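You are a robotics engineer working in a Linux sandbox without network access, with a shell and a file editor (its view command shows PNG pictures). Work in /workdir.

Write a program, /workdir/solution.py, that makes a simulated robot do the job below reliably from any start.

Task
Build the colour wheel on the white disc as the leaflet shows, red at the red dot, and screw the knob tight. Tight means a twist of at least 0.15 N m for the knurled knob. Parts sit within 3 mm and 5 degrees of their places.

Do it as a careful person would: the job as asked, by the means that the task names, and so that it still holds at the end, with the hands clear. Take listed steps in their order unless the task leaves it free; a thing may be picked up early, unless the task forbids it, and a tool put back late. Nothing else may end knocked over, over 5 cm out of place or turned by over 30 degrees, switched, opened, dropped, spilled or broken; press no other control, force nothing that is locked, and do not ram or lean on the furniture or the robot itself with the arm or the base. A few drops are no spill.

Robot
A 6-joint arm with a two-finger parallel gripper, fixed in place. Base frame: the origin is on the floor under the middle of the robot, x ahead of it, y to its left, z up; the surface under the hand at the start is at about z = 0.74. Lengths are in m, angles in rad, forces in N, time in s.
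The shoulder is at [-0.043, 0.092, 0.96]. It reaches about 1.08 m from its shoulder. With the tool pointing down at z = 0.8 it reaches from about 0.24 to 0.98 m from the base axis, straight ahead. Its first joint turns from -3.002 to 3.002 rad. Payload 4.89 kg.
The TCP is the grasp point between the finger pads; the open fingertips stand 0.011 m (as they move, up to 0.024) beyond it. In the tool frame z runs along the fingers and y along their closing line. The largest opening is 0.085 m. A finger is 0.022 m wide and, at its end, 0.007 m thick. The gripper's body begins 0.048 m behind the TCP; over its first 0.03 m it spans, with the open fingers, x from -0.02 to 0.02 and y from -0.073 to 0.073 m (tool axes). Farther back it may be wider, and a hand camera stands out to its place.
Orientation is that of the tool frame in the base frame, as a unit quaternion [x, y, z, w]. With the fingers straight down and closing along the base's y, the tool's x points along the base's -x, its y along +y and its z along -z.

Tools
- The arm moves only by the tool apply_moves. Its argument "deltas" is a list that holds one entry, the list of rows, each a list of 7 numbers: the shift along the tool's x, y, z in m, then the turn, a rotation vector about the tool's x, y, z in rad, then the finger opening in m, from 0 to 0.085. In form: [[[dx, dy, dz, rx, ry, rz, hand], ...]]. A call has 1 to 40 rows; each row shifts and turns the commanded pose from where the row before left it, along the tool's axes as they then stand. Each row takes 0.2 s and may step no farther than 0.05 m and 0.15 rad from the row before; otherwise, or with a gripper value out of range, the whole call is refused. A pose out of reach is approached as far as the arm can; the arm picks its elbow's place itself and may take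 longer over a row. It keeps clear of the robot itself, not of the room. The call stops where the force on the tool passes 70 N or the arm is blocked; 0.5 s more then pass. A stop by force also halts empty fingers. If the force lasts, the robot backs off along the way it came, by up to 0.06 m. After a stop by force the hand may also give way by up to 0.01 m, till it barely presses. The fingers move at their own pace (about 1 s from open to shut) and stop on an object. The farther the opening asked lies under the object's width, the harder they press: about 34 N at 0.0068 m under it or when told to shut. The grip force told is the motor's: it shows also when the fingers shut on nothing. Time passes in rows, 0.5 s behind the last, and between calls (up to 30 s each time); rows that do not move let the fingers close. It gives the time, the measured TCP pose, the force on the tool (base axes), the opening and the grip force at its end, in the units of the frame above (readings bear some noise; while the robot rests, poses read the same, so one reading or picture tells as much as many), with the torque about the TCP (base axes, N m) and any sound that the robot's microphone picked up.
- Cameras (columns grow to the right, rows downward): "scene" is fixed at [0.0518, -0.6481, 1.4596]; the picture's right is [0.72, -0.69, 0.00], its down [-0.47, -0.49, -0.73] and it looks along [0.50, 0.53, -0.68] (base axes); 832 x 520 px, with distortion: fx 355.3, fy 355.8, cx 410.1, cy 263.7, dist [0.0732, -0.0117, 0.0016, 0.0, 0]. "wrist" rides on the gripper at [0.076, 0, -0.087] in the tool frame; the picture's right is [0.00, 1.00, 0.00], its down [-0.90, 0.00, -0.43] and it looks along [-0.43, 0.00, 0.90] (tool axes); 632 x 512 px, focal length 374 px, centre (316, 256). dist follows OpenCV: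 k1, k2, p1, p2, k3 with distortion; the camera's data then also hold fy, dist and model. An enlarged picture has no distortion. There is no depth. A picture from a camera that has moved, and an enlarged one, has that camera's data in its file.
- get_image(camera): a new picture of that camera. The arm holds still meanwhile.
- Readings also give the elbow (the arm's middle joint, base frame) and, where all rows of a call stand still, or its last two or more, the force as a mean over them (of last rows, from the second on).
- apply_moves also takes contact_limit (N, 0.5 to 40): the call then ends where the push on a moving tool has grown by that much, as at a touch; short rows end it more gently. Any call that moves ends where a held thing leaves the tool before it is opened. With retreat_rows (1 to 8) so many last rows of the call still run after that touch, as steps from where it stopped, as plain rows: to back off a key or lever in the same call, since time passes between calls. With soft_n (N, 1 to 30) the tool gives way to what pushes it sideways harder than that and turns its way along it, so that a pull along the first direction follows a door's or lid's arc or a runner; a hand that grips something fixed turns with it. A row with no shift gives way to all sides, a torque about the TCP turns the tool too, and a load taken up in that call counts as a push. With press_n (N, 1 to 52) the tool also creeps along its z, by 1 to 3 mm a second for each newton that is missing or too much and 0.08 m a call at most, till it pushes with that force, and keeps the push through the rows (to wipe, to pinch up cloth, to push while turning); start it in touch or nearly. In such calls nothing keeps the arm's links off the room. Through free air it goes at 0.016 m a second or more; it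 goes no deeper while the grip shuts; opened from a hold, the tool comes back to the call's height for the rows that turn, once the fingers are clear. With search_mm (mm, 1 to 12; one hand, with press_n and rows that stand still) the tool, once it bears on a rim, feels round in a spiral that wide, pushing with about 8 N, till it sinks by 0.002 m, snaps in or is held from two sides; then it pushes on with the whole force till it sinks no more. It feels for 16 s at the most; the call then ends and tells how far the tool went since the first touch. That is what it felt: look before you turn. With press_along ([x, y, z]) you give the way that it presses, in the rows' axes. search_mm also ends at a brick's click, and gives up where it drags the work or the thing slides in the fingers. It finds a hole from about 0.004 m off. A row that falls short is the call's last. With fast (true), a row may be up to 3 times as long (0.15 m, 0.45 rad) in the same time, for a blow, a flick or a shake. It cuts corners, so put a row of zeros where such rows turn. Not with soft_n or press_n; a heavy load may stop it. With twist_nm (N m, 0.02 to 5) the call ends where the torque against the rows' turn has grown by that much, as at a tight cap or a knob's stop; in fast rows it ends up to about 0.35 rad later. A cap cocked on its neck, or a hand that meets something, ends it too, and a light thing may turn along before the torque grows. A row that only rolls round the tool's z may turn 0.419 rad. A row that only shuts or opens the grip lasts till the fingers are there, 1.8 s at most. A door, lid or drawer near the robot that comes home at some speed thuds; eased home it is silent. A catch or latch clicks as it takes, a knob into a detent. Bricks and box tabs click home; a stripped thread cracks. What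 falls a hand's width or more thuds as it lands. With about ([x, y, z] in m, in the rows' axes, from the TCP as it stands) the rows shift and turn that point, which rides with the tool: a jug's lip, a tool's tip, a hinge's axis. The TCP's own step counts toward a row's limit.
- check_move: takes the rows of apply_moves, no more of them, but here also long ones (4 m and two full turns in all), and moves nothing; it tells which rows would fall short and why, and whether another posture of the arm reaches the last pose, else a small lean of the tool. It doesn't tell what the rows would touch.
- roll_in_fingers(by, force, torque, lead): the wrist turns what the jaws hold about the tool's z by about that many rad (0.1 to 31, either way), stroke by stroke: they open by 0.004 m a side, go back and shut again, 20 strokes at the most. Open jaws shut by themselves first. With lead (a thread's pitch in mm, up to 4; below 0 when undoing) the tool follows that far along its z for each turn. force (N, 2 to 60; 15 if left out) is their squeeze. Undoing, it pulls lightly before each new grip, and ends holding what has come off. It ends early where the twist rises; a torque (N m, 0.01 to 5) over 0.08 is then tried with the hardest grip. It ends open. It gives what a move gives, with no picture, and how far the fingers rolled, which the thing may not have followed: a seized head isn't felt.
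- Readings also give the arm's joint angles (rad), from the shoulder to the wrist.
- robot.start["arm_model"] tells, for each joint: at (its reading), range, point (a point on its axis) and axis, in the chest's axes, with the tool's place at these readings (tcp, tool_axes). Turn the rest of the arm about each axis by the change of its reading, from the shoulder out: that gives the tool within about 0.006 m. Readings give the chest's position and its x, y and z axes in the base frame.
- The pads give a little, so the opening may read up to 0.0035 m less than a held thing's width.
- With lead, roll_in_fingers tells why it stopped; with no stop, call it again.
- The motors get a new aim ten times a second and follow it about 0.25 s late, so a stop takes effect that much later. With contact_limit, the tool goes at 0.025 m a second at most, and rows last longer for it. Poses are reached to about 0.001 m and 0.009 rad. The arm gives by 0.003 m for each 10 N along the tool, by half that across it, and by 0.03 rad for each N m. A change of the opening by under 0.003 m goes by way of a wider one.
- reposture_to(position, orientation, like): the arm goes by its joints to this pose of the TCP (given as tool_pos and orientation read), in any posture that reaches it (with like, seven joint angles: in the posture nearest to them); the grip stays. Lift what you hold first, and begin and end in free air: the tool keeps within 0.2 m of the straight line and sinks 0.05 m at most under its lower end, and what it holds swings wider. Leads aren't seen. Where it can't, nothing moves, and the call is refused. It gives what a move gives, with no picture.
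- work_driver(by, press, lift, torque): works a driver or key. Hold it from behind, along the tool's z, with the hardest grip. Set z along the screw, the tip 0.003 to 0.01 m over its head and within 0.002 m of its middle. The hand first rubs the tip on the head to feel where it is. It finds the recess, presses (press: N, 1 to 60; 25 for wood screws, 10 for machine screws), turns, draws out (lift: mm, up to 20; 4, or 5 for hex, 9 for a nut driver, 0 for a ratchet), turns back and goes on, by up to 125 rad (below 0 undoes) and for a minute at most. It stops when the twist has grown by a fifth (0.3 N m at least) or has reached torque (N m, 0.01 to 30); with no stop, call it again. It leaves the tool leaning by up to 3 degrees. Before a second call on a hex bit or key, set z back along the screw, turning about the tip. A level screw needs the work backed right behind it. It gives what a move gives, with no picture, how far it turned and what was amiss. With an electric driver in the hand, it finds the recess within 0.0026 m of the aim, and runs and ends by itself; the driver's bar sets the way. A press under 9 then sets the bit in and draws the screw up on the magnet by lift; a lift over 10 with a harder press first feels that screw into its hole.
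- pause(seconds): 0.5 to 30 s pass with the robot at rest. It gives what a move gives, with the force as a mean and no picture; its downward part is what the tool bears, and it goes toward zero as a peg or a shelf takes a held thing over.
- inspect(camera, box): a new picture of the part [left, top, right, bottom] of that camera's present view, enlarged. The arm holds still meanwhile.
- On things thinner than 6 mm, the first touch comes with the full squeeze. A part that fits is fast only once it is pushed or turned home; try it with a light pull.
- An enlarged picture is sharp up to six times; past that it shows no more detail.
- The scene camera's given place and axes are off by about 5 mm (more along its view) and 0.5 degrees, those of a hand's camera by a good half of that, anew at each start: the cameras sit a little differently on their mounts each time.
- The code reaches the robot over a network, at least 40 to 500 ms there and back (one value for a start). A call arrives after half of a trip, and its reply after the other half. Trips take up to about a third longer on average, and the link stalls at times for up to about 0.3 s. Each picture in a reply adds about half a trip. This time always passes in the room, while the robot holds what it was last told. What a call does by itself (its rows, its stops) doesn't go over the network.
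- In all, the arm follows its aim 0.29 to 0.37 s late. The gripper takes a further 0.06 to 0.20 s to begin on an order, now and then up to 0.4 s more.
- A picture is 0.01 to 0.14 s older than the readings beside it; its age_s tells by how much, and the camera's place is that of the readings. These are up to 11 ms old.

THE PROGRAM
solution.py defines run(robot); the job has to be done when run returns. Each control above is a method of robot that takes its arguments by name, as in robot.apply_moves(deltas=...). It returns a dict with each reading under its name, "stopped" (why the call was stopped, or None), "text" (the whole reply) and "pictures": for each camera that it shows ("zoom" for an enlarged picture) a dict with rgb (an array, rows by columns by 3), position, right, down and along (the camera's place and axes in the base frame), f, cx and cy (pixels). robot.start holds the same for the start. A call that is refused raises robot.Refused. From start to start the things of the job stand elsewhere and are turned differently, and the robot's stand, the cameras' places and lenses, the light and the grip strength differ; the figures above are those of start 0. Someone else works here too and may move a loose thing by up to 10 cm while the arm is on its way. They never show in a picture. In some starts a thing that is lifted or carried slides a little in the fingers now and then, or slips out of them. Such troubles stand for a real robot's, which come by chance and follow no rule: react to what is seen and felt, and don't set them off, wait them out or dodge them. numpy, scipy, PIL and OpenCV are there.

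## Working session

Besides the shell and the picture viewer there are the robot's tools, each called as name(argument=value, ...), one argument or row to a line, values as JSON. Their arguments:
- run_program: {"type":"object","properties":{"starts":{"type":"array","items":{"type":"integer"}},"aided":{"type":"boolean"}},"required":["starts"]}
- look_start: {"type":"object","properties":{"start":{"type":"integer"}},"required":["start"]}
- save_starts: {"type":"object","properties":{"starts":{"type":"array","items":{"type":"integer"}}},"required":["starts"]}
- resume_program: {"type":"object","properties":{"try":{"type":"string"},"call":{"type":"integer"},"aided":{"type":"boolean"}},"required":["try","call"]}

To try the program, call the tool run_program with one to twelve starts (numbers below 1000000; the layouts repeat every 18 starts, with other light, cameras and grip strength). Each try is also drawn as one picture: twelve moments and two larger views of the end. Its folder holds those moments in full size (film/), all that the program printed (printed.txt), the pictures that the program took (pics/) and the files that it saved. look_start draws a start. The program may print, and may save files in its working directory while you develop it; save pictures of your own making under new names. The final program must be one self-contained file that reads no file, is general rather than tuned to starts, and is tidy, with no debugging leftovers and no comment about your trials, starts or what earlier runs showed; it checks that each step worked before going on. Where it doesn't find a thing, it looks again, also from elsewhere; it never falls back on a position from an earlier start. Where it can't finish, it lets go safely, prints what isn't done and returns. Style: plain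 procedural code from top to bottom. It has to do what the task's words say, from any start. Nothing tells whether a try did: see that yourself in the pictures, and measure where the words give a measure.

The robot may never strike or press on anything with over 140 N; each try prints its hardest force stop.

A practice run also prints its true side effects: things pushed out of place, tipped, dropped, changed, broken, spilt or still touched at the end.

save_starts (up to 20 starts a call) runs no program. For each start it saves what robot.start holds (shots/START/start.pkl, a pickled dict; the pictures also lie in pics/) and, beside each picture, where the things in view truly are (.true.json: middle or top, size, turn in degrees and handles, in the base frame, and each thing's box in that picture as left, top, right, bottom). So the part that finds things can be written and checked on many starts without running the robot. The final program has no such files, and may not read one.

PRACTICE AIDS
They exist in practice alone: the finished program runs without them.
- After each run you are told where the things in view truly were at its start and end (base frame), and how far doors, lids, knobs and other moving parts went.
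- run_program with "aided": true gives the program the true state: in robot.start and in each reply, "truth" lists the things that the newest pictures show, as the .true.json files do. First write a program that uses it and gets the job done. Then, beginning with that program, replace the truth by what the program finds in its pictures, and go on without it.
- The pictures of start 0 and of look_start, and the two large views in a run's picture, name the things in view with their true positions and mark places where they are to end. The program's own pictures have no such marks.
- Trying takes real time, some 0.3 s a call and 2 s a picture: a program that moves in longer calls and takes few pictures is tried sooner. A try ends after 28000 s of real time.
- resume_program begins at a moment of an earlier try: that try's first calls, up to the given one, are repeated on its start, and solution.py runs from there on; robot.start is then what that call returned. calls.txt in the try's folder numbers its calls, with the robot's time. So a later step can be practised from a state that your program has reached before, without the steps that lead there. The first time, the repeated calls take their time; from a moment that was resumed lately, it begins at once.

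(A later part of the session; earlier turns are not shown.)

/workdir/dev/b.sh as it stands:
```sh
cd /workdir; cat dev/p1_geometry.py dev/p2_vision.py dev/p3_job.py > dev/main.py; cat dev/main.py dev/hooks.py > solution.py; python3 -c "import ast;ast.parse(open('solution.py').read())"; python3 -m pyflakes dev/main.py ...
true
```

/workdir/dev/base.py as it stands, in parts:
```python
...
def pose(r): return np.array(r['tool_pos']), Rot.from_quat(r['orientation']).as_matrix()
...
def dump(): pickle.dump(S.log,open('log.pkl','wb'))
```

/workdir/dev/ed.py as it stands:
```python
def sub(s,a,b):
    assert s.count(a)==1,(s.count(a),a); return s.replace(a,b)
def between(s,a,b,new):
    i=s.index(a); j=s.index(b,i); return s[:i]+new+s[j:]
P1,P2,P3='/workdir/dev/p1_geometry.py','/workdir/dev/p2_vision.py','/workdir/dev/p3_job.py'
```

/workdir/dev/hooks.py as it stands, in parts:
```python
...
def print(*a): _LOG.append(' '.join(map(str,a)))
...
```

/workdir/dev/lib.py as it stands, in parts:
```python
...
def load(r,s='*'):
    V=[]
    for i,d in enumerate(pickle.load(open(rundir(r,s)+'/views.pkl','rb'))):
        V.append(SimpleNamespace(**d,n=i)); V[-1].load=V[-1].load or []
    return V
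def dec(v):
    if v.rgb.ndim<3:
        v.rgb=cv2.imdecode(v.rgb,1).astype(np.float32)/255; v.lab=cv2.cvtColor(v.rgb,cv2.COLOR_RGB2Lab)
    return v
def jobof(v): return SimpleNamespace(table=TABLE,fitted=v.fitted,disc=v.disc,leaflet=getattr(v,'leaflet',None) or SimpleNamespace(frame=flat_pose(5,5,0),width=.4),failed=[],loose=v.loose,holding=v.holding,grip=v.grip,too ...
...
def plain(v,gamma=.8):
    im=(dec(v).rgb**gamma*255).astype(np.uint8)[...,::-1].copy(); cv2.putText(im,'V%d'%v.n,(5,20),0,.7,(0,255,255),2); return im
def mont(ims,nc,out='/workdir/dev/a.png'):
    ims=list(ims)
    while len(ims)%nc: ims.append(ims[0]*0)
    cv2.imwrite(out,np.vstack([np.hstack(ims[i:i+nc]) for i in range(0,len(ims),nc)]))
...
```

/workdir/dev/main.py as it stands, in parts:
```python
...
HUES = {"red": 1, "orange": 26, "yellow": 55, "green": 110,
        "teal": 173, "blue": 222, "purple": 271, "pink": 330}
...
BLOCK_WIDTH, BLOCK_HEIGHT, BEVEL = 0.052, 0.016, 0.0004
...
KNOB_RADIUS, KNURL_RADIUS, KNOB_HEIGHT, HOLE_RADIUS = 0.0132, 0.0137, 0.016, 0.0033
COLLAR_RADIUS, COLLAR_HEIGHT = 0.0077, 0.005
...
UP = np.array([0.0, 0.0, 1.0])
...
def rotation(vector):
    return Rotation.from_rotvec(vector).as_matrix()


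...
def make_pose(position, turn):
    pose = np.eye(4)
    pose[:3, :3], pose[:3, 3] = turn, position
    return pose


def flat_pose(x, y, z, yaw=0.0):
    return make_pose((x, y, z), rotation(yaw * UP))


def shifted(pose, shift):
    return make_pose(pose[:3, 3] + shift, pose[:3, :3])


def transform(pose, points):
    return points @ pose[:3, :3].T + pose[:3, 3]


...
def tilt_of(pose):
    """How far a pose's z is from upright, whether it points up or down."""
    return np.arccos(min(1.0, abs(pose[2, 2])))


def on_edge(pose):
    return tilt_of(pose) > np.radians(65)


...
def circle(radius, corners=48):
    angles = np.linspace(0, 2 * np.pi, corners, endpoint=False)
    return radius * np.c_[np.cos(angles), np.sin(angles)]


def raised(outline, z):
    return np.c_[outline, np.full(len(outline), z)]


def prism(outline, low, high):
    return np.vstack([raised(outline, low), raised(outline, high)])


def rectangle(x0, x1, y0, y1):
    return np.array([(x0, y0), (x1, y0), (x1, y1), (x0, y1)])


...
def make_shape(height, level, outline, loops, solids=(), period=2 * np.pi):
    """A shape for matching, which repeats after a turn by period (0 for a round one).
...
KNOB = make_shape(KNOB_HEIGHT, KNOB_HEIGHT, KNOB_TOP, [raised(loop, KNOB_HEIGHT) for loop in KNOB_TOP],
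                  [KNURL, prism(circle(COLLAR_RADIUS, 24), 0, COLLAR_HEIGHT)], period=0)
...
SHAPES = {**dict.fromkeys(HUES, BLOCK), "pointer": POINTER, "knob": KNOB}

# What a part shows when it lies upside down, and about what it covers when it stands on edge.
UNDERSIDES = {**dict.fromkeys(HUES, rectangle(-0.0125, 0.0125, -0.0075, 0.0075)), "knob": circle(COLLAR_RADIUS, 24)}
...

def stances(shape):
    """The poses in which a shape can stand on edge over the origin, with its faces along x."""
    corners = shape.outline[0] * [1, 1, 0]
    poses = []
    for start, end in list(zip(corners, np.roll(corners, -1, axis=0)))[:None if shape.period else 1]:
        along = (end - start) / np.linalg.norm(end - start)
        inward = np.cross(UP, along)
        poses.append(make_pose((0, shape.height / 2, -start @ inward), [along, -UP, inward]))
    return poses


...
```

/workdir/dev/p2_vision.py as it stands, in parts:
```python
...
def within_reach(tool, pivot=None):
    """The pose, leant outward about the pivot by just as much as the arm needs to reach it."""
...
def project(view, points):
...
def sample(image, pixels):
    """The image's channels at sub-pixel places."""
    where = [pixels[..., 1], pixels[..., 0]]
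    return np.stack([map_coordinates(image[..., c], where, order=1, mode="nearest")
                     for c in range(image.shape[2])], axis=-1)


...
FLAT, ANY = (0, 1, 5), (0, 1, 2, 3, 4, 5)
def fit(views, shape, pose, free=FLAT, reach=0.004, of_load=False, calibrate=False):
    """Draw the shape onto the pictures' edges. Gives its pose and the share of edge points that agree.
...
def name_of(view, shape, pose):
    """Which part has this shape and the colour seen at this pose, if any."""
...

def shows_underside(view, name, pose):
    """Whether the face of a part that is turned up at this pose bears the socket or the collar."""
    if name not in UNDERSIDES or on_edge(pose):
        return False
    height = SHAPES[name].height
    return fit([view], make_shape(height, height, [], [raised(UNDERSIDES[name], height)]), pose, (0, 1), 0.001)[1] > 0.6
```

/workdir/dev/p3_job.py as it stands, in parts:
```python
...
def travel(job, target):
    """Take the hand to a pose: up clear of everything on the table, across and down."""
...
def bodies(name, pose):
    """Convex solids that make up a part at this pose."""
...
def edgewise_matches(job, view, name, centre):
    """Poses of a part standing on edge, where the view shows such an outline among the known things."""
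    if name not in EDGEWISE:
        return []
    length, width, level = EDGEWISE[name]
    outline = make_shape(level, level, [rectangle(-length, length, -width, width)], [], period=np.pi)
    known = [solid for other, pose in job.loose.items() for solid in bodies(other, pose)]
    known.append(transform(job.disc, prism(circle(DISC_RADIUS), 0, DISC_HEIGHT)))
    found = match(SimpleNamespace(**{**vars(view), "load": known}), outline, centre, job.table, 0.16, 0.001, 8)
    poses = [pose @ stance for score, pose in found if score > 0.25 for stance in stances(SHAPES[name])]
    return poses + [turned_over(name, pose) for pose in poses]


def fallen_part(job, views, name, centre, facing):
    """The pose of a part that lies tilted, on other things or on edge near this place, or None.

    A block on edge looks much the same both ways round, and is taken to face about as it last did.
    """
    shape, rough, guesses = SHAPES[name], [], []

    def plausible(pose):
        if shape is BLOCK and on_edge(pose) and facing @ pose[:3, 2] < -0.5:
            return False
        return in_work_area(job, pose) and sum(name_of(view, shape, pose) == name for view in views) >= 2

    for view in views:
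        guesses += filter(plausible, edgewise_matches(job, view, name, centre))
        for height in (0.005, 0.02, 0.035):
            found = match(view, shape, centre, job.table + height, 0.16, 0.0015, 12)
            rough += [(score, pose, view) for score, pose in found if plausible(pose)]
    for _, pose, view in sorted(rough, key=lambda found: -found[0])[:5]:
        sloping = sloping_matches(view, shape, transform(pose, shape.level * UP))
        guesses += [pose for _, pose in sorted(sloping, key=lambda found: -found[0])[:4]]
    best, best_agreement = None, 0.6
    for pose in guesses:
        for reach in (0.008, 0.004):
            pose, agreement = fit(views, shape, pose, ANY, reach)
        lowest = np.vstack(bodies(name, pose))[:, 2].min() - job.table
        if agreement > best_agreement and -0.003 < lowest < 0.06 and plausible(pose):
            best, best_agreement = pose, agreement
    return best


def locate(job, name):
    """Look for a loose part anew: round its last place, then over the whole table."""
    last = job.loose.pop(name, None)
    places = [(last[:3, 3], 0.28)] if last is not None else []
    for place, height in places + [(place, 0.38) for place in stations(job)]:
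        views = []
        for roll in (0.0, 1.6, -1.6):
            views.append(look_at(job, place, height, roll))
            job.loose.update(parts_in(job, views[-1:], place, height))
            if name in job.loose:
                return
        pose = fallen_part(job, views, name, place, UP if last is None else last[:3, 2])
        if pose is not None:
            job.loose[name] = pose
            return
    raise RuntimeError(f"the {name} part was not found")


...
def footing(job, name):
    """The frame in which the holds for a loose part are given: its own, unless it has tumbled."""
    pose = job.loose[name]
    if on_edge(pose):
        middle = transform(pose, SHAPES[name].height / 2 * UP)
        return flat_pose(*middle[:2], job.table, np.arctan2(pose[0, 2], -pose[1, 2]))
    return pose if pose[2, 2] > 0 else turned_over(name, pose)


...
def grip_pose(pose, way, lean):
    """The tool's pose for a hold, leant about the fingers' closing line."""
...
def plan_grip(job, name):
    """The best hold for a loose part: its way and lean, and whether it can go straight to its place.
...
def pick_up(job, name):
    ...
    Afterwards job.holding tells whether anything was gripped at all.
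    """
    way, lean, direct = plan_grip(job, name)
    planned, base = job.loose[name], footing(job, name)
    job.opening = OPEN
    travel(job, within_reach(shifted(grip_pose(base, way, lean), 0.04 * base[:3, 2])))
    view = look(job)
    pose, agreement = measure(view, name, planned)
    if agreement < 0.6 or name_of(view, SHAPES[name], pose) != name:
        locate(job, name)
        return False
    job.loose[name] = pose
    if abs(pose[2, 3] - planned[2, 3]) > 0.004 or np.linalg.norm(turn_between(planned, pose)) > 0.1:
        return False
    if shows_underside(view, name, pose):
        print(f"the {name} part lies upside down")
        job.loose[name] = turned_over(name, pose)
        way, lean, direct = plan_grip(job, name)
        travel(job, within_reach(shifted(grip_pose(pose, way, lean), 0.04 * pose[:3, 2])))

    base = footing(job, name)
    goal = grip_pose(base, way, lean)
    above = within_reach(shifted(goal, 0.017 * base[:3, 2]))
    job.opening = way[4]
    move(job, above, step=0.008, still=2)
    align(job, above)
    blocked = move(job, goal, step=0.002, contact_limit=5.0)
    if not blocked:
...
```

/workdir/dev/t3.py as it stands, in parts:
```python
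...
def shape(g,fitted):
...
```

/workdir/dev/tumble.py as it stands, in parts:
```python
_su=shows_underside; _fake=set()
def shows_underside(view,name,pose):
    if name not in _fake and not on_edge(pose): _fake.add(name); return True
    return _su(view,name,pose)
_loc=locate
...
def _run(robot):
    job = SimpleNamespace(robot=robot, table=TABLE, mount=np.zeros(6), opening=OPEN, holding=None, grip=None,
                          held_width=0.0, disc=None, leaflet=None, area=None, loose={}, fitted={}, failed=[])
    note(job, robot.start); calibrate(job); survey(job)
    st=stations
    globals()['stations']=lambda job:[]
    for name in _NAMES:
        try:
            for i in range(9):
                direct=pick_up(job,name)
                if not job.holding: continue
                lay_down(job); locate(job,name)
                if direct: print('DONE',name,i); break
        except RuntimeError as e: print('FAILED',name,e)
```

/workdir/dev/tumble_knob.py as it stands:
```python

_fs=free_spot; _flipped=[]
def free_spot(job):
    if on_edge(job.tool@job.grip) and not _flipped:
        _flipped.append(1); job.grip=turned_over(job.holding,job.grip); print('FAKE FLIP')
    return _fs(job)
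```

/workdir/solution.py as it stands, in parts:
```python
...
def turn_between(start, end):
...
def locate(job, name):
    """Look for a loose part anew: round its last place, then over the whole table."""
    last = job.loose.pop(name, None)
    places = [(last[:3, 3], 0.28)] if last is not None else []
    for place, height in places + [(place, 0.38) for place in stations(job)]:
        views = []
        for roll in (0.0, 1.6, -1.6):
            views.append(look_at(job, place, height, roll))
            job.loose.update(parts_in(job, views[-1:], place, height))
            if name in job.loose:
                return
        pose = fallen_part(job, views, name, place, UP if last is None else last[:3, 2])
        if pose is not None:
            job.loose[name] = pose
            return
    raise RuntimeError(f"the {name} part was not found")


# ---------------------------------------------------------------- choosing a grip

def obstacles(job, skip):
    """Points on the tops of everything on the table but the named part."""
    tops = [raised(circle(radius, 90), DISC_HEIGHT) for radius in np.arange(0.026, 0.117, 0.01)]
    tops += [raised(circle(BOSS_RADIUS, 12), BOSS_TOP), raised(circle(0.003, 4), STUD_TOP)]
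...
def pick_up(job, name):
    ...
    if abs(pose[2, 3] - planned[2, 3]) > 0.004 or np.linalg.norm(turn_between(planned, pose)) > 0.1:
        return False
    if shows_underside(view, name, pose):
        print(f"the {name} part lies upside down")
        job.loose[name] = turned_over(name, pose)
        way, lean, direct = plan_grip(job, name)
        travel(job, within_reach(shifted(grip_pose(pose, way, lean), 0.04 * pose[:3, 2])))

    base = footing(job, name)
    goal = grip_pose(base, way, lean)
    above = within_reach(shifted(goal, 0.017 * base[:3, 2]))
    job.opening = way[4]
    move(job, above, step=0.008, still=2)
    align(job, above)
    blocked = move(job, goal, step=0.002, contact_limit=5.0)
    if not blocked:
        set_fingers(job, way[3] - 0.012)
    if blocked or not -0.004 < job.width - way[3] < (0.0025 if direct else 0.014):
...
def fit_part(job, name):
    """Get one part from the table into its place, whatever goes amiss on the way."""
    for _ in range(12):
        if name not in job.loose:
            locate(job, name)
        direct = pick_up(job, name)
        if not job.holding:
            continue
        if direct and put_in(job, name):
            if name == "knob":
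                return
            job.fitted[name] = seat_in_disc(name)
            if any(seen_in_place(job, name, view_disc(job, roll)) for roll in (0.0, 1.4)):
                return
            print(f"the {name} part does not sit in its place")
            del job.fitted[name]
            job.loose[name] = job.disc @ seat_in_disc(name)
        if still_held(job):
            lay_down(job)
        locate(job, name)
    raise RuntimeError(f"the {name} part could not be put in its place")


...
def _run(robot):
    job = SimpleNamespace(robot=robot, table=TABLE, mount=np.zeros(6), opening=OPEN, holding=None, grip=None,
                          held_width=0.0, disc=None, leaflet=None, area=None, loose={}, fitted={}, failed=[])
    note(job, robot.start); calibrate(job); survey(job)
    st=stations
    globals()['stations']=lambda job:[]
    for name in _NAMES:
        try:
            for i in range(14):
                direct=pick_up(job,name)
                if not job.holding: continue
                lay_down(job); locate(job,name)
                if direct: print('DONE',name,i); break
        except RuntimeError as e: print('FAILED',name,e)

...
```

```bash
cd /workdir && python3 - <<'E'
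exec(open('dev/ed.py').read())
s=open(P1).read()
s=between(s,"# What a part shows when it lies upside down","def stances",'''# What stands out on a part that lies upside down, and about what one covers when it stands on edge.
SOCKET = make_shape(BLOCK_HEIGHT, BLOCK_HEIGHT, [], [raised(rectangle(-0.0125, 0.0125, -0.0075, 0.0075), BLOCK_HEIGHT)])
COLLAR_TOP = KNOB_HEIGHT + COLLAR_HEIGHT
COLLAR = make_shape(COLLAR_TOP, COLLAR_TOP, [], [raised(circle(radius, 16), COLLAR_TOP) for radius in (COLLAR_RADIUS, 0.003)],
                    [prism(circle(COLLAR_RADIUS, 16), KNOB_HEIGHT, COLLAR_TOP)])
UNDERSIDES = {**dict.fromkeys(HUES, SOCKET), "knob": COLLAR}
EDGEWISE = {**dict.fromkeys(HUES, (0.03, 0.008, 0.03)), "knob": (0.0125, 0.0055, 0.018)}


def turned_over(shape, pose):
    return pose @ make_pose(shape.height * UP, rotation((0, np.pi, 0)))


''')
open(P1,'w').write(s)
s=open(P2).read()
s=s[:s.index("def shows_underside")]+'''def shows_underside(view, name, pose):
    """Whether a part that was fitted as upright at this pose bears the socket or the collar on top."""
    return name in UNDERSIDES and not on_edge(pose) and fit([view], UNDERSIDES[name], pose, (0, 1), 0.0015)[1] > 0.5
'''
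open(P2,'w').write(s)
s=open(P3).read()
s=sub(s,"[turned_over(name, pose) for pose in poses]","[turned_over(SHAPES[name], pose) for pose in poses]")
s=sub(s,"else turned_over(name, pose)","else turned_over(SHAPES[name], pose)")
s=sub(s,"""        job.loose[name] = turned_over(name, pose)
        way, lean, direct = plan_grip(job, name)
        travel(job, within_reach(shifted(grip_pose(pose, way, lean), 0.04 * pose[:3, 2])))
""","""        job.loose[name] = turned_over(UNDERSIDES[name], pose)
        way, lean, direct = plan_grip(job, name)
        travel(job, within_reach(shifted(grip_pose(footing(job, name), way, lean), 0.04 * pose[:3, 2])))
""")
open(P3,'w').write(s)
E
sed -i 's/turned_over(job.holding,job.grip)/turned_over(SHAPES[job.holding],job.grip)/' dev/tumble_knob.py
sh dev/b.sh; cat > dev/t10.py <<'E'
exec(open('dev/lib.py').read())
import re,collections
R=collections.defaultdict(list)
for d in sorted(glob.glob('runs/02[2-9]_start*')+glob.glob('runs/03*_start*')):
    r,s=d[5:8],d.split('start')[1]; V=load(r,s)
    for m in re.finditer(r'measure (\w+) V(\d+) <(\S+) (\S+) (\S+) y(\S+) t(\S+)>.*ag (\S+)',open(d+'/log.txt').read()):
        n=m[1]; v=V[int(m[2])]
        if n=='pointer' or v.holding or float(m[7])>3 or float(m[8])<.6: continue
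        t=[t for t in v.truth or [] if n in t['name'].split()]
        if not t: continue
        p=flat_pose(*[float(m[k])/1000 for k in(3,4,5)],np.radians(float(m[6])))
        R[n=='knob',t[0]['tilt']>90].append(fit([dec(v)],UNDERSIDES[n],p,(0,1),.0015)[1])
for k,x in R.items(): print('knob' if k[0] else 'block','down' if k[1] else 'up',len(x),np.round(np.sort(x)[:4],2),np.round(np.sort(x)[-6:],2))
E
python3 dev/t10.py
```

```text
block up 119 [0. 0. 0. 0.] [0.66 0.66 0.66 0.69 0.69 0.72]
knob up 22 [0. 0. 0. 0.] [0. 0. 0. 0. 0. 0.]
block down 7 [0.62 0.81 0.84 0.84] [0.81 0.84 0.84 0.84 0.84 0.88]
knob down 18 [0.52 0.54 0.54 0.54] [0.6  0.62 0.63 0.63 0.67 0.67]
```

```bash
cd /workdir && cat > dev/t10.py <<'E'
exec(open('dev/lib.py').read())
import re,collections
R=[]
for d in sorted(glob.glob('runs/02[2-9]_start*')+glob.glob('runs/03*_start*')):
    r,s=d[5:8],d.split('start')[1]; V=load(r,s)
    for m in re.finditer(r'measure (\w+) V(\d+) <(\S+) (\S+) (\S+) y(\S+) t(\S+)>.*ag (\S+)',open(d+'/log.txt').read()):
        n=m[1]; v=V[int(m[2])]
        if n=='pointer' or v.holding or float(m[7])>3 or float(m[8])<.6: continue
        t=[t for t in v.truth or [] if n in t['name'].split()]
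        if not t: continue
        p=flat_pose(*[float(m[k])/1000 for k in(3,4,5)],np.radians(float(m[6])))
        R.append((n,t[0]['tilt']>90,r,s,SimpleNamespace(**vars(v)),p))
pickle.dump(R,open('dev/under.pkl','wb'))
out=[]
for n,down,r,s,v,p in R:
    dec(v); out.append((n=='knob',down,[fit([v],UNDERSIDES[n],p,(0,1),x)[1] for x in(.001,.0015)],r,s,v,p,n))
for k in((0,0),(0,1),(1,0),(1,1)):
    x=np.array([o[2] for o in out if o[:2]==k]); print(k,len(x),np.round(np.sort(x,0)[:3].T,2).tolist(),np.round(np.sort(x,0)[-6:].T,2).tolist())
top=sorted([o for o in out if o[:2]==(0,0)],key=lambda o:-o[2][0])[:6]+[o for o in out if o[:2]==(0,1)][:6]
print([(o[3],o[4],o[7],round(o[2][0],2)) for o in top])
mont([cv2.resize(cv2.getRectSubPix(plain(o[5]),(200,170),tuple(map(float,project(o[5],transform(o[6],.016*UP))))),None,fx=1.6,fy=1.6) for o in top],4)
E
python3 dev/t10.py
```

```text
(0, 0) 119 [[0.0, 0.0, 0.0], [0.0, 0.0, 0.0]] [[0.0, 0.0, 0.0, 0.0, 0.0, 0.44], [0.66, 0.66, 0.66, 0.69, 0.69, 0.72]]
(0, 1) 7 [[0.62, 0.81, 0.84], [0.62, 0.81, 0.84]] [[0.81, 0.84, 0.84, 0.84, 0.88, 0.88], [0.81, 0.84, 0.84, 0.84, 0.84, 0.88]]
(1, 0) 22 [[0.0, 0.0, 0.0], [0.0, 0.0, 0.0]] [[0.0, 0.0, 0.0, 0.0, 0.0, 0.0], [0.0, 0.0, 0.0, 0.0, 0.0, 0.0]]
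(1, 1) 18 [[0.52, 0.54, 0.54], [0.52, 0.54, 0.54]] [[0.6, 0.62, 0.63, 0.63, 0.67, 0.67], [0.6, 0.62, 0.63, 0.63, 0.67, 0.67]]
[('023', '24', 'yellow', 0.44), ('022', '18', 'red', 0.0), ('022', '18', 'orange', 0.0), ('022', '18', 'yellow', 0.0), ('022', '18', 'green', 0.0), ('022', '18', 'teal', 0.0), ('027', '0', 'red', 0.81), ('027', '0', 'red', 0.88), ('027', '0', 'orange', 0.84), ('027', '0', 'purple', 0.84), ('027', '12', 'red', 0.62), ('027', '12', 'orange', 0.84)]
```

View /workdir/dev/a.png

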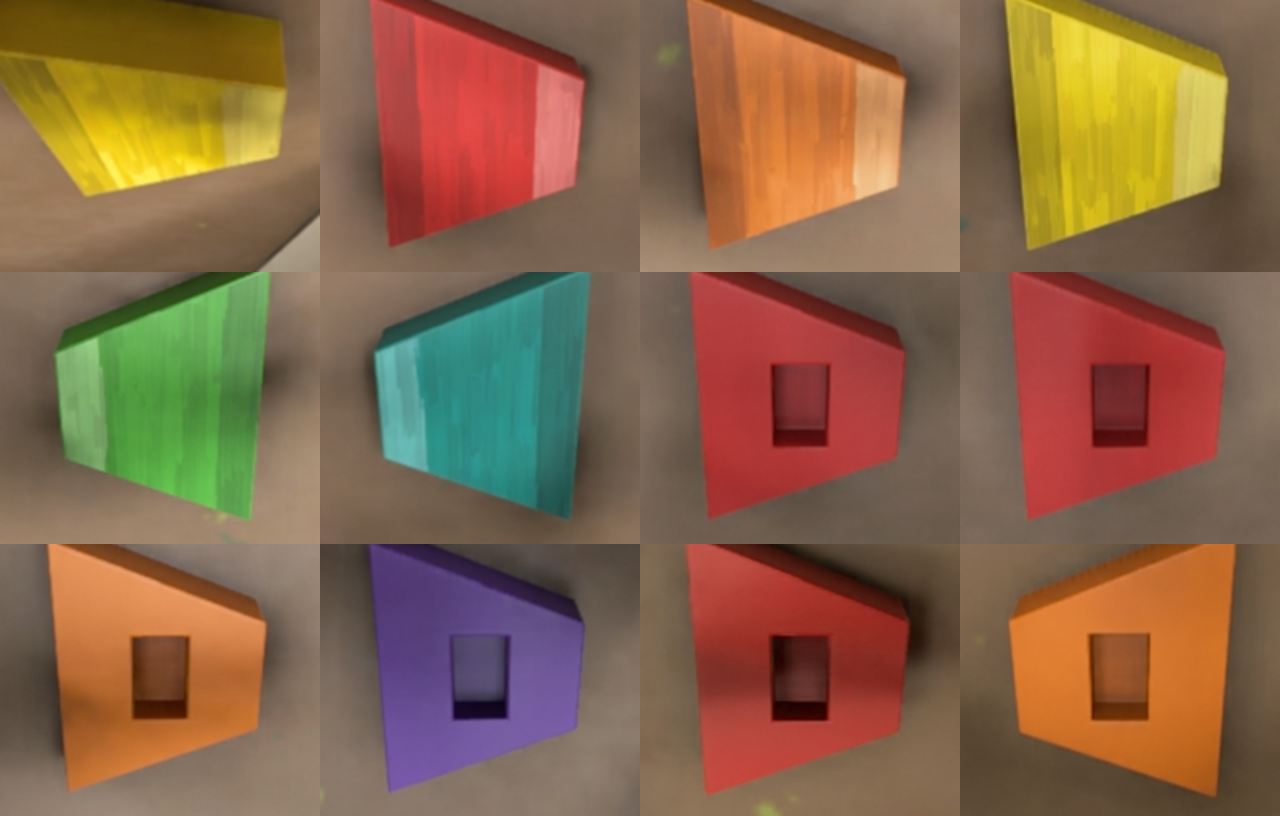

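```bash
cd /workdir && cat > dev/t17.py <<'E'
exec(open('dev/lib.py').read())
R=pickle.load(open('dev/under.pkl','rb'))
def stat(view,shape,pose,outer):
    x,y=np.meshgrid(*[np.arange(-0.018,0.018,0.0005)]*2)
    face=transform(pose,np.stack([x,y,np.full_like(x,shape.height)],axis=-1))
    light=sample(view.rgb,project(view,face)).sum(axis=-1)
    around=cv2.morphologyEx(light,cv2.MORPH_CLOSE,np.ones((11,11)))
    ring=(np.hypot(x,y)>0.0055)&(np.hypot(x,y)<outer)
    return np.percentile((1-light/around)[ring],[90,95,97])
for outer in (.011,.012):
  out=[]
  for n,down,r,s,v,p in R: out.append((n=='knob',down,stat(dec(v),SHAPES[n],p,outer)))
  for k in((0,0),(0,1),(1,0),(1,1)):
    x=np.sort(np.array([o[2] for o in out if o[:2]==k]),0); print(outer,k,len(x),np.round(x[:3].T if k[1] else x[-3:].T,2).tolist())
E
python3 dev/t17.py
```

```text
0.011 (0, 0) 119 [[0.09, 0.09, 0.1], [0.1, 0.11, 0.11], [0.12, 0.12, 0.12]]
0.011 (0, 1) 7 [[0.31, 0.33, 0.42], [0.37, 0.39, 0.46], [0.38, 0.47, 0.47]]
0.011 (1, 0) 22 [[0.05, 0.05, 0.06], [0.06, 0.06, 0.06], [0.07, 0.07, 0.07]]
0.011 (1, 1) 18 [[0.29, 0.3, 0.35], [0.36, 0.38, 0.41], [0.37, 0.4, 0.43]]
0.012 (0, 0) 119 [[0.09, 0.09, 0.1], [0.11, 0.11, 0.11], [0.12, 0.12, 0.13]]
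0.012 (0, 1) 7 [[0.3, 0.32, 0.41], [0.36, 0.38, 0.45], [0.38, 0.44, 0.46]]
0.012 (1, 0) 22 [[0.05, 0.05, 0.06], [0.06, 0.07, 0.07], [0.07, 0.07, 0.08]]
0.012 (1, 1) 18 [[0.25, 0.26, 0.28], [0.35, 0.36, 0.4], [0.36, 0.39, 0.42]]
```

```bash
cd /workdir && python3 - <<'E'
exec(open('dev/ed.py').read())
s=open(P1).read()
s=between(s,"# What stands out on a part","def turned_over",'''# A part that stands on edge shows about this rectangle: half its length, half its width, its level.
EDGEWISE = {**dict.fromkeys(HUES, (0.03, 0.008, 0.03)), "knob": (0.0125, 0.0055, 0.018)}


''')
open(P1,'w').write(s)
s=open(P2).read()
s=s[:s.index("def shows_underside")]+'''def shows_underside(view, shape, pose):
    """Whether the face that is turned up bears the dark wall of a block's socket or the knob's collar."""
    x, y = np.meshgrid(*[np.arange(-0.018, 0.018, 0.0005)] * 2)
    face = transform(pose, np.stack([x, y, np.full_like(x, shape.height)], axis=-1))
    light = sample(view.rgb, project(view, face)).sum(axis=-1) + 0.01
    darkness = 1 - light / cv2.morphologyEx(light, cv2.MORPH_CLOSE, np.ones((11, 11)))
    return np.percentile(darkness[(np.hypot(x, y) > 0.0055) & (np.hypot(x, y) < 0.011)], 95) > 0.23
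'''
open(P2,'w').write(s)
s=open(P3).read()
s=between(s,"    job.loose[name] = pose\n    if abs(pose[2, 3] - planned","    base = footing(job, name)\n    goal",'''    job.loose[name] = pose
    if name != "pointer" and not on_edge(pose) and shows_underside(view, SHAPES[name], pose):
        print(f"the {name} part lies upside down")
        job.loose[name] = turned_over(SHAPES[name], pose @ flat_pose(0, 0, COLLAR_HEIGHT * (name == "knob")))
        way, lean, direct = plan_grip(job, name)
        travel(job, within_reach(shifted(grip_pose(footing(job, name), way, lean), 0.04 * pose[:3, 2])))
    elif abs(pose[2, 3] - planned[2, 3]) > 0.004 or np.linalg.norm(turn_between(planned, pose)) > 0.1:
        return False

''')
s=sub(s,"    for _ in range(12):\n        if name not in job.loose","    for _ in range(16):\n        if name not in job.loose")
open(P3,'w').write(s)
s=open('dev/tumble.py').read()
s=sub(s,'''def shows_underside(view,name,pose):
    if name not in _fake and not on_edge(pose): _fake.add(name); return True
    return _su(view,name,pose)''','''def shows_underside(view,shape,pose):
    import sys; name=sys._getframe(1).f_locals['name']
    if name not in _fake:
        _fake.add(name)
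        if name=='knob': pose[2,3]-=.005
        return True
    return _su(view,shape,pose)''').replace('range(9)','range(14)')
open('dev/tumble.py','w').write(s)
E
sh dev/b.sh; cat dev/tumble.py dev/tumble_knob.py >> solution.py; echo "_NAMES=['knob']" >> solution.py; tail -1 solution.py
```

```text
_NAMES=['knob']
```

run_program(
  starts=[12,0,7],
  aided=true,
)

```text
start 12: the program ran to its end; ended at 244 s after 90 calls; force stops 0; side effects: none; picture: runs/031_start12/film.png
truly, at the start (base frame, m): wheel disc middle [0.347, 0.719, 0.773], turned 4.0 degrees; red colour block middle [0.522, 0.543, 0.748], turned 72.0 degrees; orange colour block middle [0.151, 0.667, 0.748], turned -15.0 degrees; yellow colour block middle [0.638, 0.852, 0.748], turned 40.0 degrees; green colour block middle [0.127, 0.475, 0.748], turned 32.0 degrees; teal colour block middle [0.388, 0.465, 0.748], turned 81.0 degrees; blue colour block middle [0.062, 0.878, 0.748], turned -80.0 degrees; purple colour block middle [0.017, 0.616, 0.748], turned 92.0 degrees; pink colour block middle [0.568, 0.756, 0.748], turned 171.0 degrees; three-armed pointer middle [0.266, 0.495, 0.747], turned -80.0 degrees; knurled knob middle [0.589, 0.554, 0.748], turned -5.0 degrees
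truly, at the end (base frame, m): wheel disc middle [0.347, 0.719, 0.773], turned 4.0 degrees; red colour block middle [0.522, 0.543, 0.748], turned 72.0 degrees; orange colour block middle [0.151, 0.667, 0.748], turned -15.0 degrees; yellow colour block middle [0.638, 0.852, 0.748], turned 40.0 degrees; green colour block middle [0.127, 0.475, 0.748], turned 32.0 degrees; teal colour block middle [0.388, 0.465, 0.748], turned 81.0 degrees; blue colour block middle [0.062, 0.878, 0.748], turned -80.0 degrees; purple colour block middle [0.017, 0.616, 0.748], turned 92.0 degrees; pink colour block middle [0.568, 0.756, 0.748], turned 171.0 degrees; three-armed pointer middle [0.266, 0.495, 0.747], turned -80.0 degrees; knurled knob middle [0.614, 0.632, 0.754], turned 1.0 degrees; pressure block middle [0.745, 0.635, 0.747], turned 4.0 degrees; brass spacer middle [0.745, 0.57, 0.746], turned -5.0 degrees; thumb nut middle [0.745, 0.705, 0.748], turned 0.0 degrees; pressure block middle [0.805, 0.635, 0.747], turned -4.0 degrees; brass spacer middle [0.805, 0.57, 0.746], turned 5.0 degrees
[]

start 0: the program ran to its end; ended at 327 s after 117 calls; force stops 0; side effects: none; picture: runs/031_start0/film.png
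truly, at the start (base frame, m): wheel disc middle [0.7, 0.375, 0.773], turned -45.0 degrees; red colour block middle [0.504, 0.168, 0.748], turned 89.0 degrees; orange colour block middle [0.457, 0.469, 0.748], turned -99.0 degrees; yellow colour block middle [0.896, 0.26, 0.748], turned -172.0 degrees; green colour block middle [0.375, 0.538, 0.748], turned 73.0 degrees; teal colour block middle [0.737, 0.152, 0.748], turned 7.0 degrees; blue colour block middle [0.568, 0.614, 0.748], turned -138.0 degrees; purple colour block middle [0.61, 0.516, 0.748], turned -124.0 degrees; pink colour block middle [0.843, 0.087, 0.748], turned -59.0 degrees; three-armed pointer middle [0.455, 0.277, 0.747], turned 49.0 degrees; knurled knob middle [0.618, 0.239, 0.748], turned 113.0 degrees
truly, at the end (base frame, m): wheel disc middle [0.7, 0.375, 0.773], turned -45.0 degrees; red colour block middle [0.504, 0.168, 0.748], turned 89.0 degrees; orange colour block middle [0.457, 0.469, 0.748], turned -99.0 degrees; yellow colour block middle [0.896, 0.26, 0.748], turned -172.0 degrees; green colour block middle [0.375, 0.538, 0.748], turned 73.0 degrees; teal colour block middle [0.737, 0.152, 0.748], turned 7.0 degrees; blue colour block middle [0.568, 0.614, 0.748], turned -138.0 degrees; purple colour block middle [0.61, 0.516, 0.748], turned -124.0 degrees; pink colour block middle [0.843, 0.087, 0.748], turned -59.0 degrees; three-armed pointer middle [0.455, 0.277, 0.747], turned 49.0 degrees; knurled knob middle [0.615, 0.126, 0.748], turned -24.0 degrees; brass spacer middle [0.894, -0.017, 0.746], turned -50.0 degrees; pressure block middle [0.94, 0.029, 0.747], turned -41.0 degrees; brass spacer middle [0.937, -0.06, 0.746], turned -40.0 degrees; thumb nut middle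 [0.99, 0.078, 0.748], turned -45.0 degrees; pressure block middle [0.983, -0.014, 0.747], turned -49.0 degrees
[]

start 7: the program ran to its end; ended at 298 s after 102 calls; force stops 0; side effects: none; picture: runs/031_start7/film.png
truly, at the start (base frame, m): wheel disc middle [0.735, 0.339, 0.773], turned -45.0 degrees; red colour block middle [0.812, 0.168, 0.748], turned 113.0 degrees; orange colour block middle [0.603, 0.478, 0.748], turned -29.0 degrees; yellow colour block middle [0.942, 0.283, 0.748], turned -42.0 degrees; green colour block middle [0.436, 0.485, 0.748], turned 73.0 degrees; teal colour block middle [0.736, 0.062, 0.748], turned 121.0 degrees; blue colour block middle [0.686, 0.558, 0.748], turned -44.0 degrees; purple colour block middle [0.482, 0.283, 0.748], turned 52.0 degrees; pink colour block middle [0.913, 0.21, 0.748], turned -45.0 degrees; three-armed pointer middle [0.572, 0.191, 0.747], turned 24.0 degrees; knurled knob middle [0.864, 0.093, 0.748], turned -37.0 degrees
truly, at the end (base frame, m): wheel disc middle [0.735, 0.339, 0.773], turned -45.0 degrees; red colour block middle [0.812, 0.168, 0.748], turned 113.0 degrees; orange colour block middle [0.603, 0.478, 0.748], turned -29.0 degrees; yellow colour block middle [0.942, 0.283, 0.748], turned -42.0 degrees; green colour block middle [0.436, 0.485, 0.748], turned 73.0 degrees; teal colour block middle [0.736, 0.062, 0.748], turned 121.0 degrees; blue colour block middle [0.686, 0.558, 0.748], turned -44.0 degrees; purple colour block middle [0.482, 0.283, 0.748], turned 52.0 degrees; pink colour block middle [0.913, 0.21, 0.748], turned -45.0 degrees; three-armed pointer middle [0.572, 0.191, 0.747], turned 24.0 degrees; knurled knob middle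 [0.879, 0.088, 0.754], turned 148.0 degrees; pressure block middle [0.976, -0.007, 0.747], turned -41.0 degrees; brass spacer middle [0.93, -0.053, 0.746], turned -50.0 degrees; thumb nut middle [1.025, 0.042, 0.748], turned -45.0 degrees; pressure block middle [1.018, -0.049, 0.747], turned -49.0 degrees; brass spacer middle [0.972, -0.095, 0.746], turned -40.0 degrees
[]
```

```bash
cd /workdir && for s in 12 0 7; do echo == $s; sed -n '/> pick_up/,$p' runs/031_start$s/log.txt | grep "LOC\|measure\|upside\|did not\|FA\|DONE\|slipped" | cut -c1-130 | head -40; done
```

```text
== 12
  measure knob V11 <589.0 553.9 739.8 y0.0 t0.0> d [-0.2 -0.   0. ] [0. 0. 0.] ag 0.82
the knob part lies upside down
LOC knob V12-14 ([0.626, 0.623, 0.754], 90) found (array([0.626, 0.622, 0.754]), array([-0.92,  0.4 ,  0.  ]))
  measure knob V15 <633.0 619.3 753.5 y-113.6 t89.8> d [-0.7 -0.7  0. ] [-0. -0. -0.] ag 0.78
FAKE FLIP
LOC knob V16-16 ([0.614, 0.625, 0.748], 180) found (array([0.613, 0.624, 0.748]), array([0., 0., 1.]))
  measure knob V17 <613.6 624.5 735.2 y-0.0 t2.3> d [ 0.7  0.6 -4.6] [-0.8  2.1  0. ] ag 0.74
the knob part lies upside down
LOC knob V18-20 ([0.614, 0.632, 0.754], 90) found None
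FAILED knob the knob part was not found
== 0
  measure knob V11 <618.0 239.0 739.9 y0.0 t0.0> d [ 0.3 -0.3  0. ] [0. 0. 0.] ag 0.90
the knob part lies upside down
LOC knob V12-14 ([0.621, 0.134, 0.754], 90) found (array([0.621, 0.134, 0.755]), array([-0.93, -0.38,  0.01]))
  measure knob V15 <628.0 137.0 754.8 y112.5 t89.3> d [0.3 0.4 0. ] [-0. -0. -0.] ag 0.74
FAKE FLIP
LOC knob V16-16 ([0.613, 0.127, 0.748], 180) found (array([0.611, 0.127, 0.748]), array([0., 0., 1.]))
  measure knob V17 <612.4 126.7 734.6 y-0.0 t0.4> d [ 1.6 -0.2 -5.3] [ 0.3 -0.3  0. ] ag 0.74
the knob part lies upside down
LOC knob V18-20 ([0.617, 0.119, 0.754], 90) found (array([0.616, 0.119, 0.754]), array([ 0.51, -0.86,  0.01]))
  measure knob V21 <612.7 126.2 753.6 y30.9 t89.7> d [ 0.5 -0.6  0. ] [ 0. -0. -0.] ag 0.64
LOC knob V22-22 ([0.614, 0.128, 0.748], 0) found (array([0.614, 0.127, 0.748]), array([0., 0., 1.]))
  measure knob V23 <614.0 127.5 739.9 y0.0 t0.0> d [ 0.3 -0.   0. ] [0. 0. 0.] ag 0.88
LOC knob V24-24 ([0.615, 0.126, 0.748], 0) found (array([0.615, 0.126, 0.748]), array([0., 0., 1.]))
DONE knob 4
== 7
  measure knob V11 <864.5 92.9 739.8 y0.0 t0.0> d [ 0.1 -0.3  0. ] [0. 0. 0.] ag 0.90
the knob part lies upside down
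LOC knob V12-14 ([0.875, 0.09, 0.754], 90) found (array([0.875, 0.09 , 0.755]), array([-0.46, -0.89,  0.01]))
  measure knob V15 <879.2 97.3 753.4 y151.3 t89.6> d [-1.5  0.2 -0. ] [-0. -0.  0.] ag 0.77
FAKE FLIP
LOC knob V16-16 ([0.875, 0.079, 0.748], 180) found (array([0.873, 0.079, 0.748]), array([0., 0., 1.]))
  measure knob V17 <870.6 79.5 739.8 y0.0 t0.0> d [-2.5  0.6  0. ] [0. 0. 0.] ag 0.20
LOC knob V18-18 ([0.795, 0.102, 0.748], 180) found (array([0.795, 0.102, 0.748]), array([0., 0., 1.]))
  measure knob V19 <795.2 102.1 734.6 y-0.0 t0.4> d [-0.   0.5 -5.2] [-0.3  0.3  0. ] ag 0.74
the knob part lies upside down
LOC knob V20-22 ([0.879, 0.088, 0.754], 90) found (array([0.879, 0.088, 0.754]), array([0.52, 0.85, 0.02]))
  measure knob V23 <875.0 80.8 754.4 y139.8 t89.0> d [-0.3 -0.2  0. ] [-0.  0.  0.] ag 0.58
LOC knob V24-26 ([0.879, 0.088, 0.754], 90) found None
FAILED knob the knob part was not found
```

```bash
cd /workdir && cat > dev/t15.py <<'E'
exec(open('dev/lib.py').read())
from multiprocessing import Pool
def f(a):
    r,s,i0=a
    V=load(r,s); views=[dec(V[i]) for i in range(i0,i0+3)]; job=jobof(views[0]); job.loose=dict(views[-1].loose); job.loose.pop('knob',None)
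    t=[t for t in views[0].truth if t['name']=='knurled knob'][0]; c=np.array(t['centre'])
    res=[]
    for v in views:
        for pose in edgewise_matches(job,v,'knob',c+[.01,0,0]):
            for reach in (.008,.004): pose,ag=fit(views,KNOB,pose,ANY,reach)
            low=np.vstack(bodies('knob',pose))[:,2].min()-.74
            if sum(name_of(w,KNOB,pose)=='knob' for w in views)>=2: res.append((round(ag,2),int(1000*np.linalg.norm(transform(pose,.008*UP)-c)),round(1000*low,1),int(np.degrees(np.arctan2(pose[1,2],pose[0,2]))),int(np.degrees(tilt_of(pose)))))
    return a,t['yaw'],sorted(set(res),reverse=True)[:6]
for x in Pool(4).map(f,[(29,12,17),(29,0,12),(29,5,12),(31,12,18),(31,0,18),(31,7,12),(31,7,20),(31,7,24)]): print(*x)
E
nproc; python3 dev/t15.py
```

```text
2
(29, 12, 17) 62.0 [(0.68, 0, np.float64(0.3), 152, 89), (0.67, 0, np.float64(0.3), 152, 89), (0.46, 2, np.float64(0.2), -27, 79), (0.45, 3, np.float64(0.1), -27, 79), (0.42, 176, np.float64(-0.8), 1, 88), (0.4, 122, np.float64(-3.9), -174, 89)]
(29, 0, 12) 110.0 [(0.71, 1, np.float64(1.7), -159, 89), (0.68, 1, np.float64(1.6), -159, 89), (0.52, 105, np.float64(-6.9), -179, 87), (0.47, 103, np.float64(-7.1), -179, 87), (0.46, 149, np.float64(-6.5), 87, 61), (0.42, 153, np.float64(-7.5), -93, 60)]
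(29, 5, 12) -99.0 [(0.71, 1, np.float64(1.3), 171, 89), (0.71, 0, np.float64(1.3), 171, 89), (0.7, 0, np.float64(1.1), 171, 89), (0.54, 5, np.float64(-0.2), -3, 84), (0.52, 119, np.float64(-0.5), 158, 80), (0.43, 3, np.float64(-2.7), 19, 89)]
(31, 12, 18) 1.0 [(0.47, 5, np.float64(-4.0), -97, 77), (0.43, 154, np.float64(-2.2), -169, 51), (0.43, 131, np.float64(-5.9), -174, 87), (0.43, 131, np.float64(-6.0), -174, 87), (0.42, 125, np.float64(-4.6), -176, 55), (0.42, 2, np.float64(0.3), 93, 78)]
(31, 0, 18) 31.0 [(0.69, 0, np.float64(0.6), -58, 89), (0.67, 0, np.float64(0.8), -58, 89), (0.51, 4, np.float64(0.4), 121, 89), (0.47, 14, np.float64(-10.6), 125, 74), (0.46, 98, np.float64(-6.4), -179, 87), (0.46, 98, np.float64(-6.7), -179, 87)]
(31, 7, 12) 153.0 [(0.74, 0, np.float64(1.2), -117, 89), (0.73, 0, np.float64(1.2), -117, 89), (0.48, 133, np.float64(-3.6), 138, 55), (0.45, 162, np.float64(-0.8), 145, 51), (0.45, 3, np.float64(-1.5), 66, 80), (0.44, 176, np.float64(-11.3), -51, 62)]
(31, 7, 20) 148.0 [(0.75, 0, np.float64(0.7), 58, 88), (0.52, 4, np.float64(1.1), -122, 89), (0.47, 131, np.float64(-6.8), 139, 55), (0.46, 4, np.float64(-4.3), -135, 78), (0.46, 1, np.float64(0.3), 60, 81), (0.45, 158, np.float64(-1.7), 146, 51)]
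(31, 7, 24) 148.0 [(0.73, 0, np.float64(0.7), 58, 89), (0.48, 167, np.float64(-13.5), 144, 50), (0.46, 181, np.float64(-7.0), -49, 65), (0.46, 1, np.float64(0.1), 60, 79), (0.45, 171, np.float64(-11.4), -52, 62), (0.45, 135, np.float64(-4.7), 141, 88)]
```

```bash
cd /workdir && cat > dev/t15.py <<'E'
exec(open('dev/lib.py').read())
from multiprocessing import Pool
def f(a):
    r,s,i0=a
    V=load(r,s); views=[dec(V[i]) for i in range(i0,i0+3)]; job=jobof(views[0]); job.loose=dict(views[-1].loose); job.loose.pop('knob',None)
    t=[t for t in views[0].truth if t['name']=='knurled knob'][0]; c=np.array(t['centre']); out=[]
    for off in ([.0103,0,0],[-.0047,.0082,0],[0.0005,-.0205,0]):
        G=[]
        for v in views:
            g=[p for p in edgewise_matches(job,v,'knob',c+off) if np.linalg.norm(transform(p,.008*UP)-c)<.015]
            G+=g
        def run(p,sched):
            for free,reach in sched: p,ag=fit(views,KNOB,p,free,reach)
            return ag
        S=[[(ANY,.008),(ANY,.004)],[(ANY,.004),(ANY,.003)],[((0,1,2),.005),(ANY,.003)]]
        out.append((len(G)//2,[round(max([run(p,sc) for p in G],default=0),2) for sc in S],sum(sum(name_of(w,KNOB,p)=='knob' for w in views)>=2 for p in G)))
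    return a,out
for x in Pool(2).map(f,[(29,12,17),(29,0,12),(29,5,12),(31,12,18),(31,0,18),(31,7,12),(31,7,20),(31,7,24),(27,12,45),(30,12,12)]): print(*x)
E
python3 dev/t15.py; python3 - <<'E'
exec(open('/workdir/dev/lib.py').read())
ims=[]
for s,ids in ((12,(18,19,20)),(7,(24,25,26)),(7,(23,))):
    V=load(31,s)
    for i in ids:
        v=dec(V[i]); t=[t for t in v.truth if t['name']=='knurled knob'][0]
        c=project(v,np.array(t['centre']))
        im=cv2.getRectSubPix(plain(v),(130,100),tuple(map(float,c))); ims.append(cv2.resize(im,None,fx=2.5,fy=2.5,interpolation=cv2.INTER_CUBIC))
mont(ims,4)
E
```

```text
(29, 12, 17) [(3, [0.69, 0.69, 0.66], 6), (3, [0.71, 0.69, 0.68], 6), (3, [0.68, 0.71, 0.66], 6)]
(29, 0, 12) [(7, [0.71, 0.72, 0.71], 14), (7, [0.71, 0.71, 0.71], 14), (7, [0.7, 0.71, 0.71], 14)]
(29, 5, 12) [(8, [0.72, 0.71, 0.73], 16), (8, [0.73, 0.74, 0.73], 16), (8, [0.73, 0.71, 0.7], 16)]
(31, 12, 18) [(5, [0.48, 0.49, 0.49], 10), (7, [0.5, 0.5, 0.48], 14), (4, [0.51, 0.5, 0.51], 8)]
(31, 0, 18) [(7, [0.7, 0.68, 0.68], 14), (9, [0.67, 0.68, 0.68], 18), (9, [0.68, 0.71, 0.68], 18)]
(31, 7, 12) [(1, [0.73, 0.74, 0.74], 2), (2, [0.75, 0.73, 0.75], 4), (1, [0.74, 0.73, 0.73], 2)]
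(31, 7, 20) [(4, [0.54, 0.53, 0.53], 8), (4, [0.53, 0.5, 0.52], 8), (4, [0.54, 0.51, 0.53], 8)]
(31, 7, 24) [(4, [0.74, 0.55, 0.75], 8), (4, [0.74, 0.49, 0.52], 8), (3, [0.73, 0.5, 0.51], 6)]
(27, 12, 45) [(3, [0.69, 0.68, 0.67], 6), (4, [0.65, 0.68, 0.68], 8), (5, [0.68, 0.68, 0.67], 10)]
(30, 12, 12) [(3, [0.7, 0.7, 0.66], 6), (3, [0.7, 0.7, 0.66], 6), (3, [0.71, 0.67, 0.67], 6)]
```

View /workdir/dev/a.png

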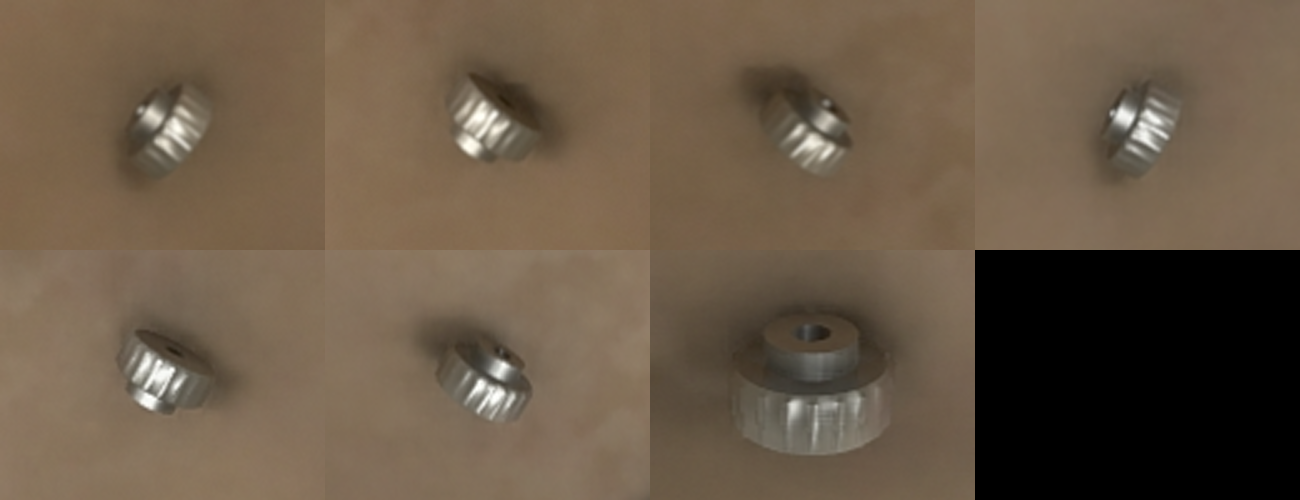

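```bash
cd /workdir && python3 - <<'E'
exec(open('dev/ed.py').read())
s=open(P3).read()
s=between(s,"    best, best_agreement = None, 0.6\n","def locate",'''    fits = [fit(views, shape, fit(views, shape, pose, ANY, 0.008)[0], ANY) for pose in guesses]
    for pose, _ in sorted((found for found in fits if plausible(found[0])), key=lambda found: -found[1])[:4]:
        fits += [fit(views, shape, pose @ flat_pose(*nudge), ANY) for nudge in 0.003 * np.r_[np.eye(3), -np.eye(3)]]
    for pose, agreement in sorted(fits, key=lambda found: -found[1]):
        lowest = np.vstack(bodies(name, pose))[:, 2].min() - job.table
        if agreement > 0.58 and -0.003 < lowest < 0.06 and plausible(pose):
            return pose
    return None


''')
s=sub(s,"if agreement < 0.6 or name_of(view, SHAPES[name], pose) != name:","if agreement < (0.45 if on_edge(planned) else 0.6) or name_of(view, SHAPES[name], pose) != name:")
open(P3,'w').write(s)
E
sh dev/b.sh; cat > dev/t15.py <<'E'
exec(open('dev/lib.py').read())
from multiprocessing import Pool
def f(a):
    r,s,i0=a
    V=load(r,s); views=[dec(V[i]) for i in range(i0,i0+3)]; job=jobof(views[0]); job.loose=dict(views[-1].loose); job.loose.pop('knob',None)
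    t=[t for t in views[0].truth if t['name']=='knurled knob'][0]; c=np.array(t['centre']); out=[]
    for off in ([.0103,0,0],[-.0047,.0082,0]):
        t0=time.time(); p=fallen_part(job,views,'knob',c+off,UP)
        out.append(None if p is None else (np.round(1000*(transform(p,.008*UP)-c)).tolist(),int(np.degrees(np.arctan2(p[1,2],p[0,2]))-t['yaw'])%360,round(fit(views,KNOB,p,ANY)[1],2)))
    return a,out,int(time.time()-t0)
for x in Pool(2).map(f,[(31,12,18),(31,7,20),(31,7,24),(29,12,17),(31,0,18),(27,12,45)]): print(*x)
E
python3 dev/t15.py
```

```text
(31, 12, 18) [None, ([0.0, 0.0, -0.0], 90, 0.62)] 63
(31, 7, 20) [([-0.0, -0.0, 0.0], 271, 0.75), ([-0.0, -0.0, 0.0], 271, 0.77)] 59
(31, 7, 24) [([0.0, -0.0, 0.0], 271, 0.75), ([0.0, -0.0, 0.0], 271, 0.74)] 63
(29, 12, 17) [([1.0, 1.0, -0.0], 90, 0.69), ([1.0, 1.0, 0.0], 90, 0.67)] 64
(31, 0, 18) [([-1.0, 0.0, 0.0], 270, 0.71), ([-1.0, 0.0, 0.0], 270, 0.69)] 65
(27, 12, 45) [([-0.0, -0.0, -0.0], 91, 0.67), ([-0.0, -0.0, -0.0], 91, 0.65)] 60
```

```bash
cd /workdir && sh dev/b.sh; cat dev/drop.py >> solution.py; echo "_STOP=False; _N={'*':1,'pointer':2,'knob':3}; _R={'*':(.09,.16),'pointer':(0,.2),'knob':(0,.2)}" >> solution.py; tail -1 solution.py
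```

```text
_STOP=False; _N={'*':1,'pointer':2,'knob':3}; _R={'*':(.09,.16),'pointer':(0,.2),'knob':(0,.2)}
```

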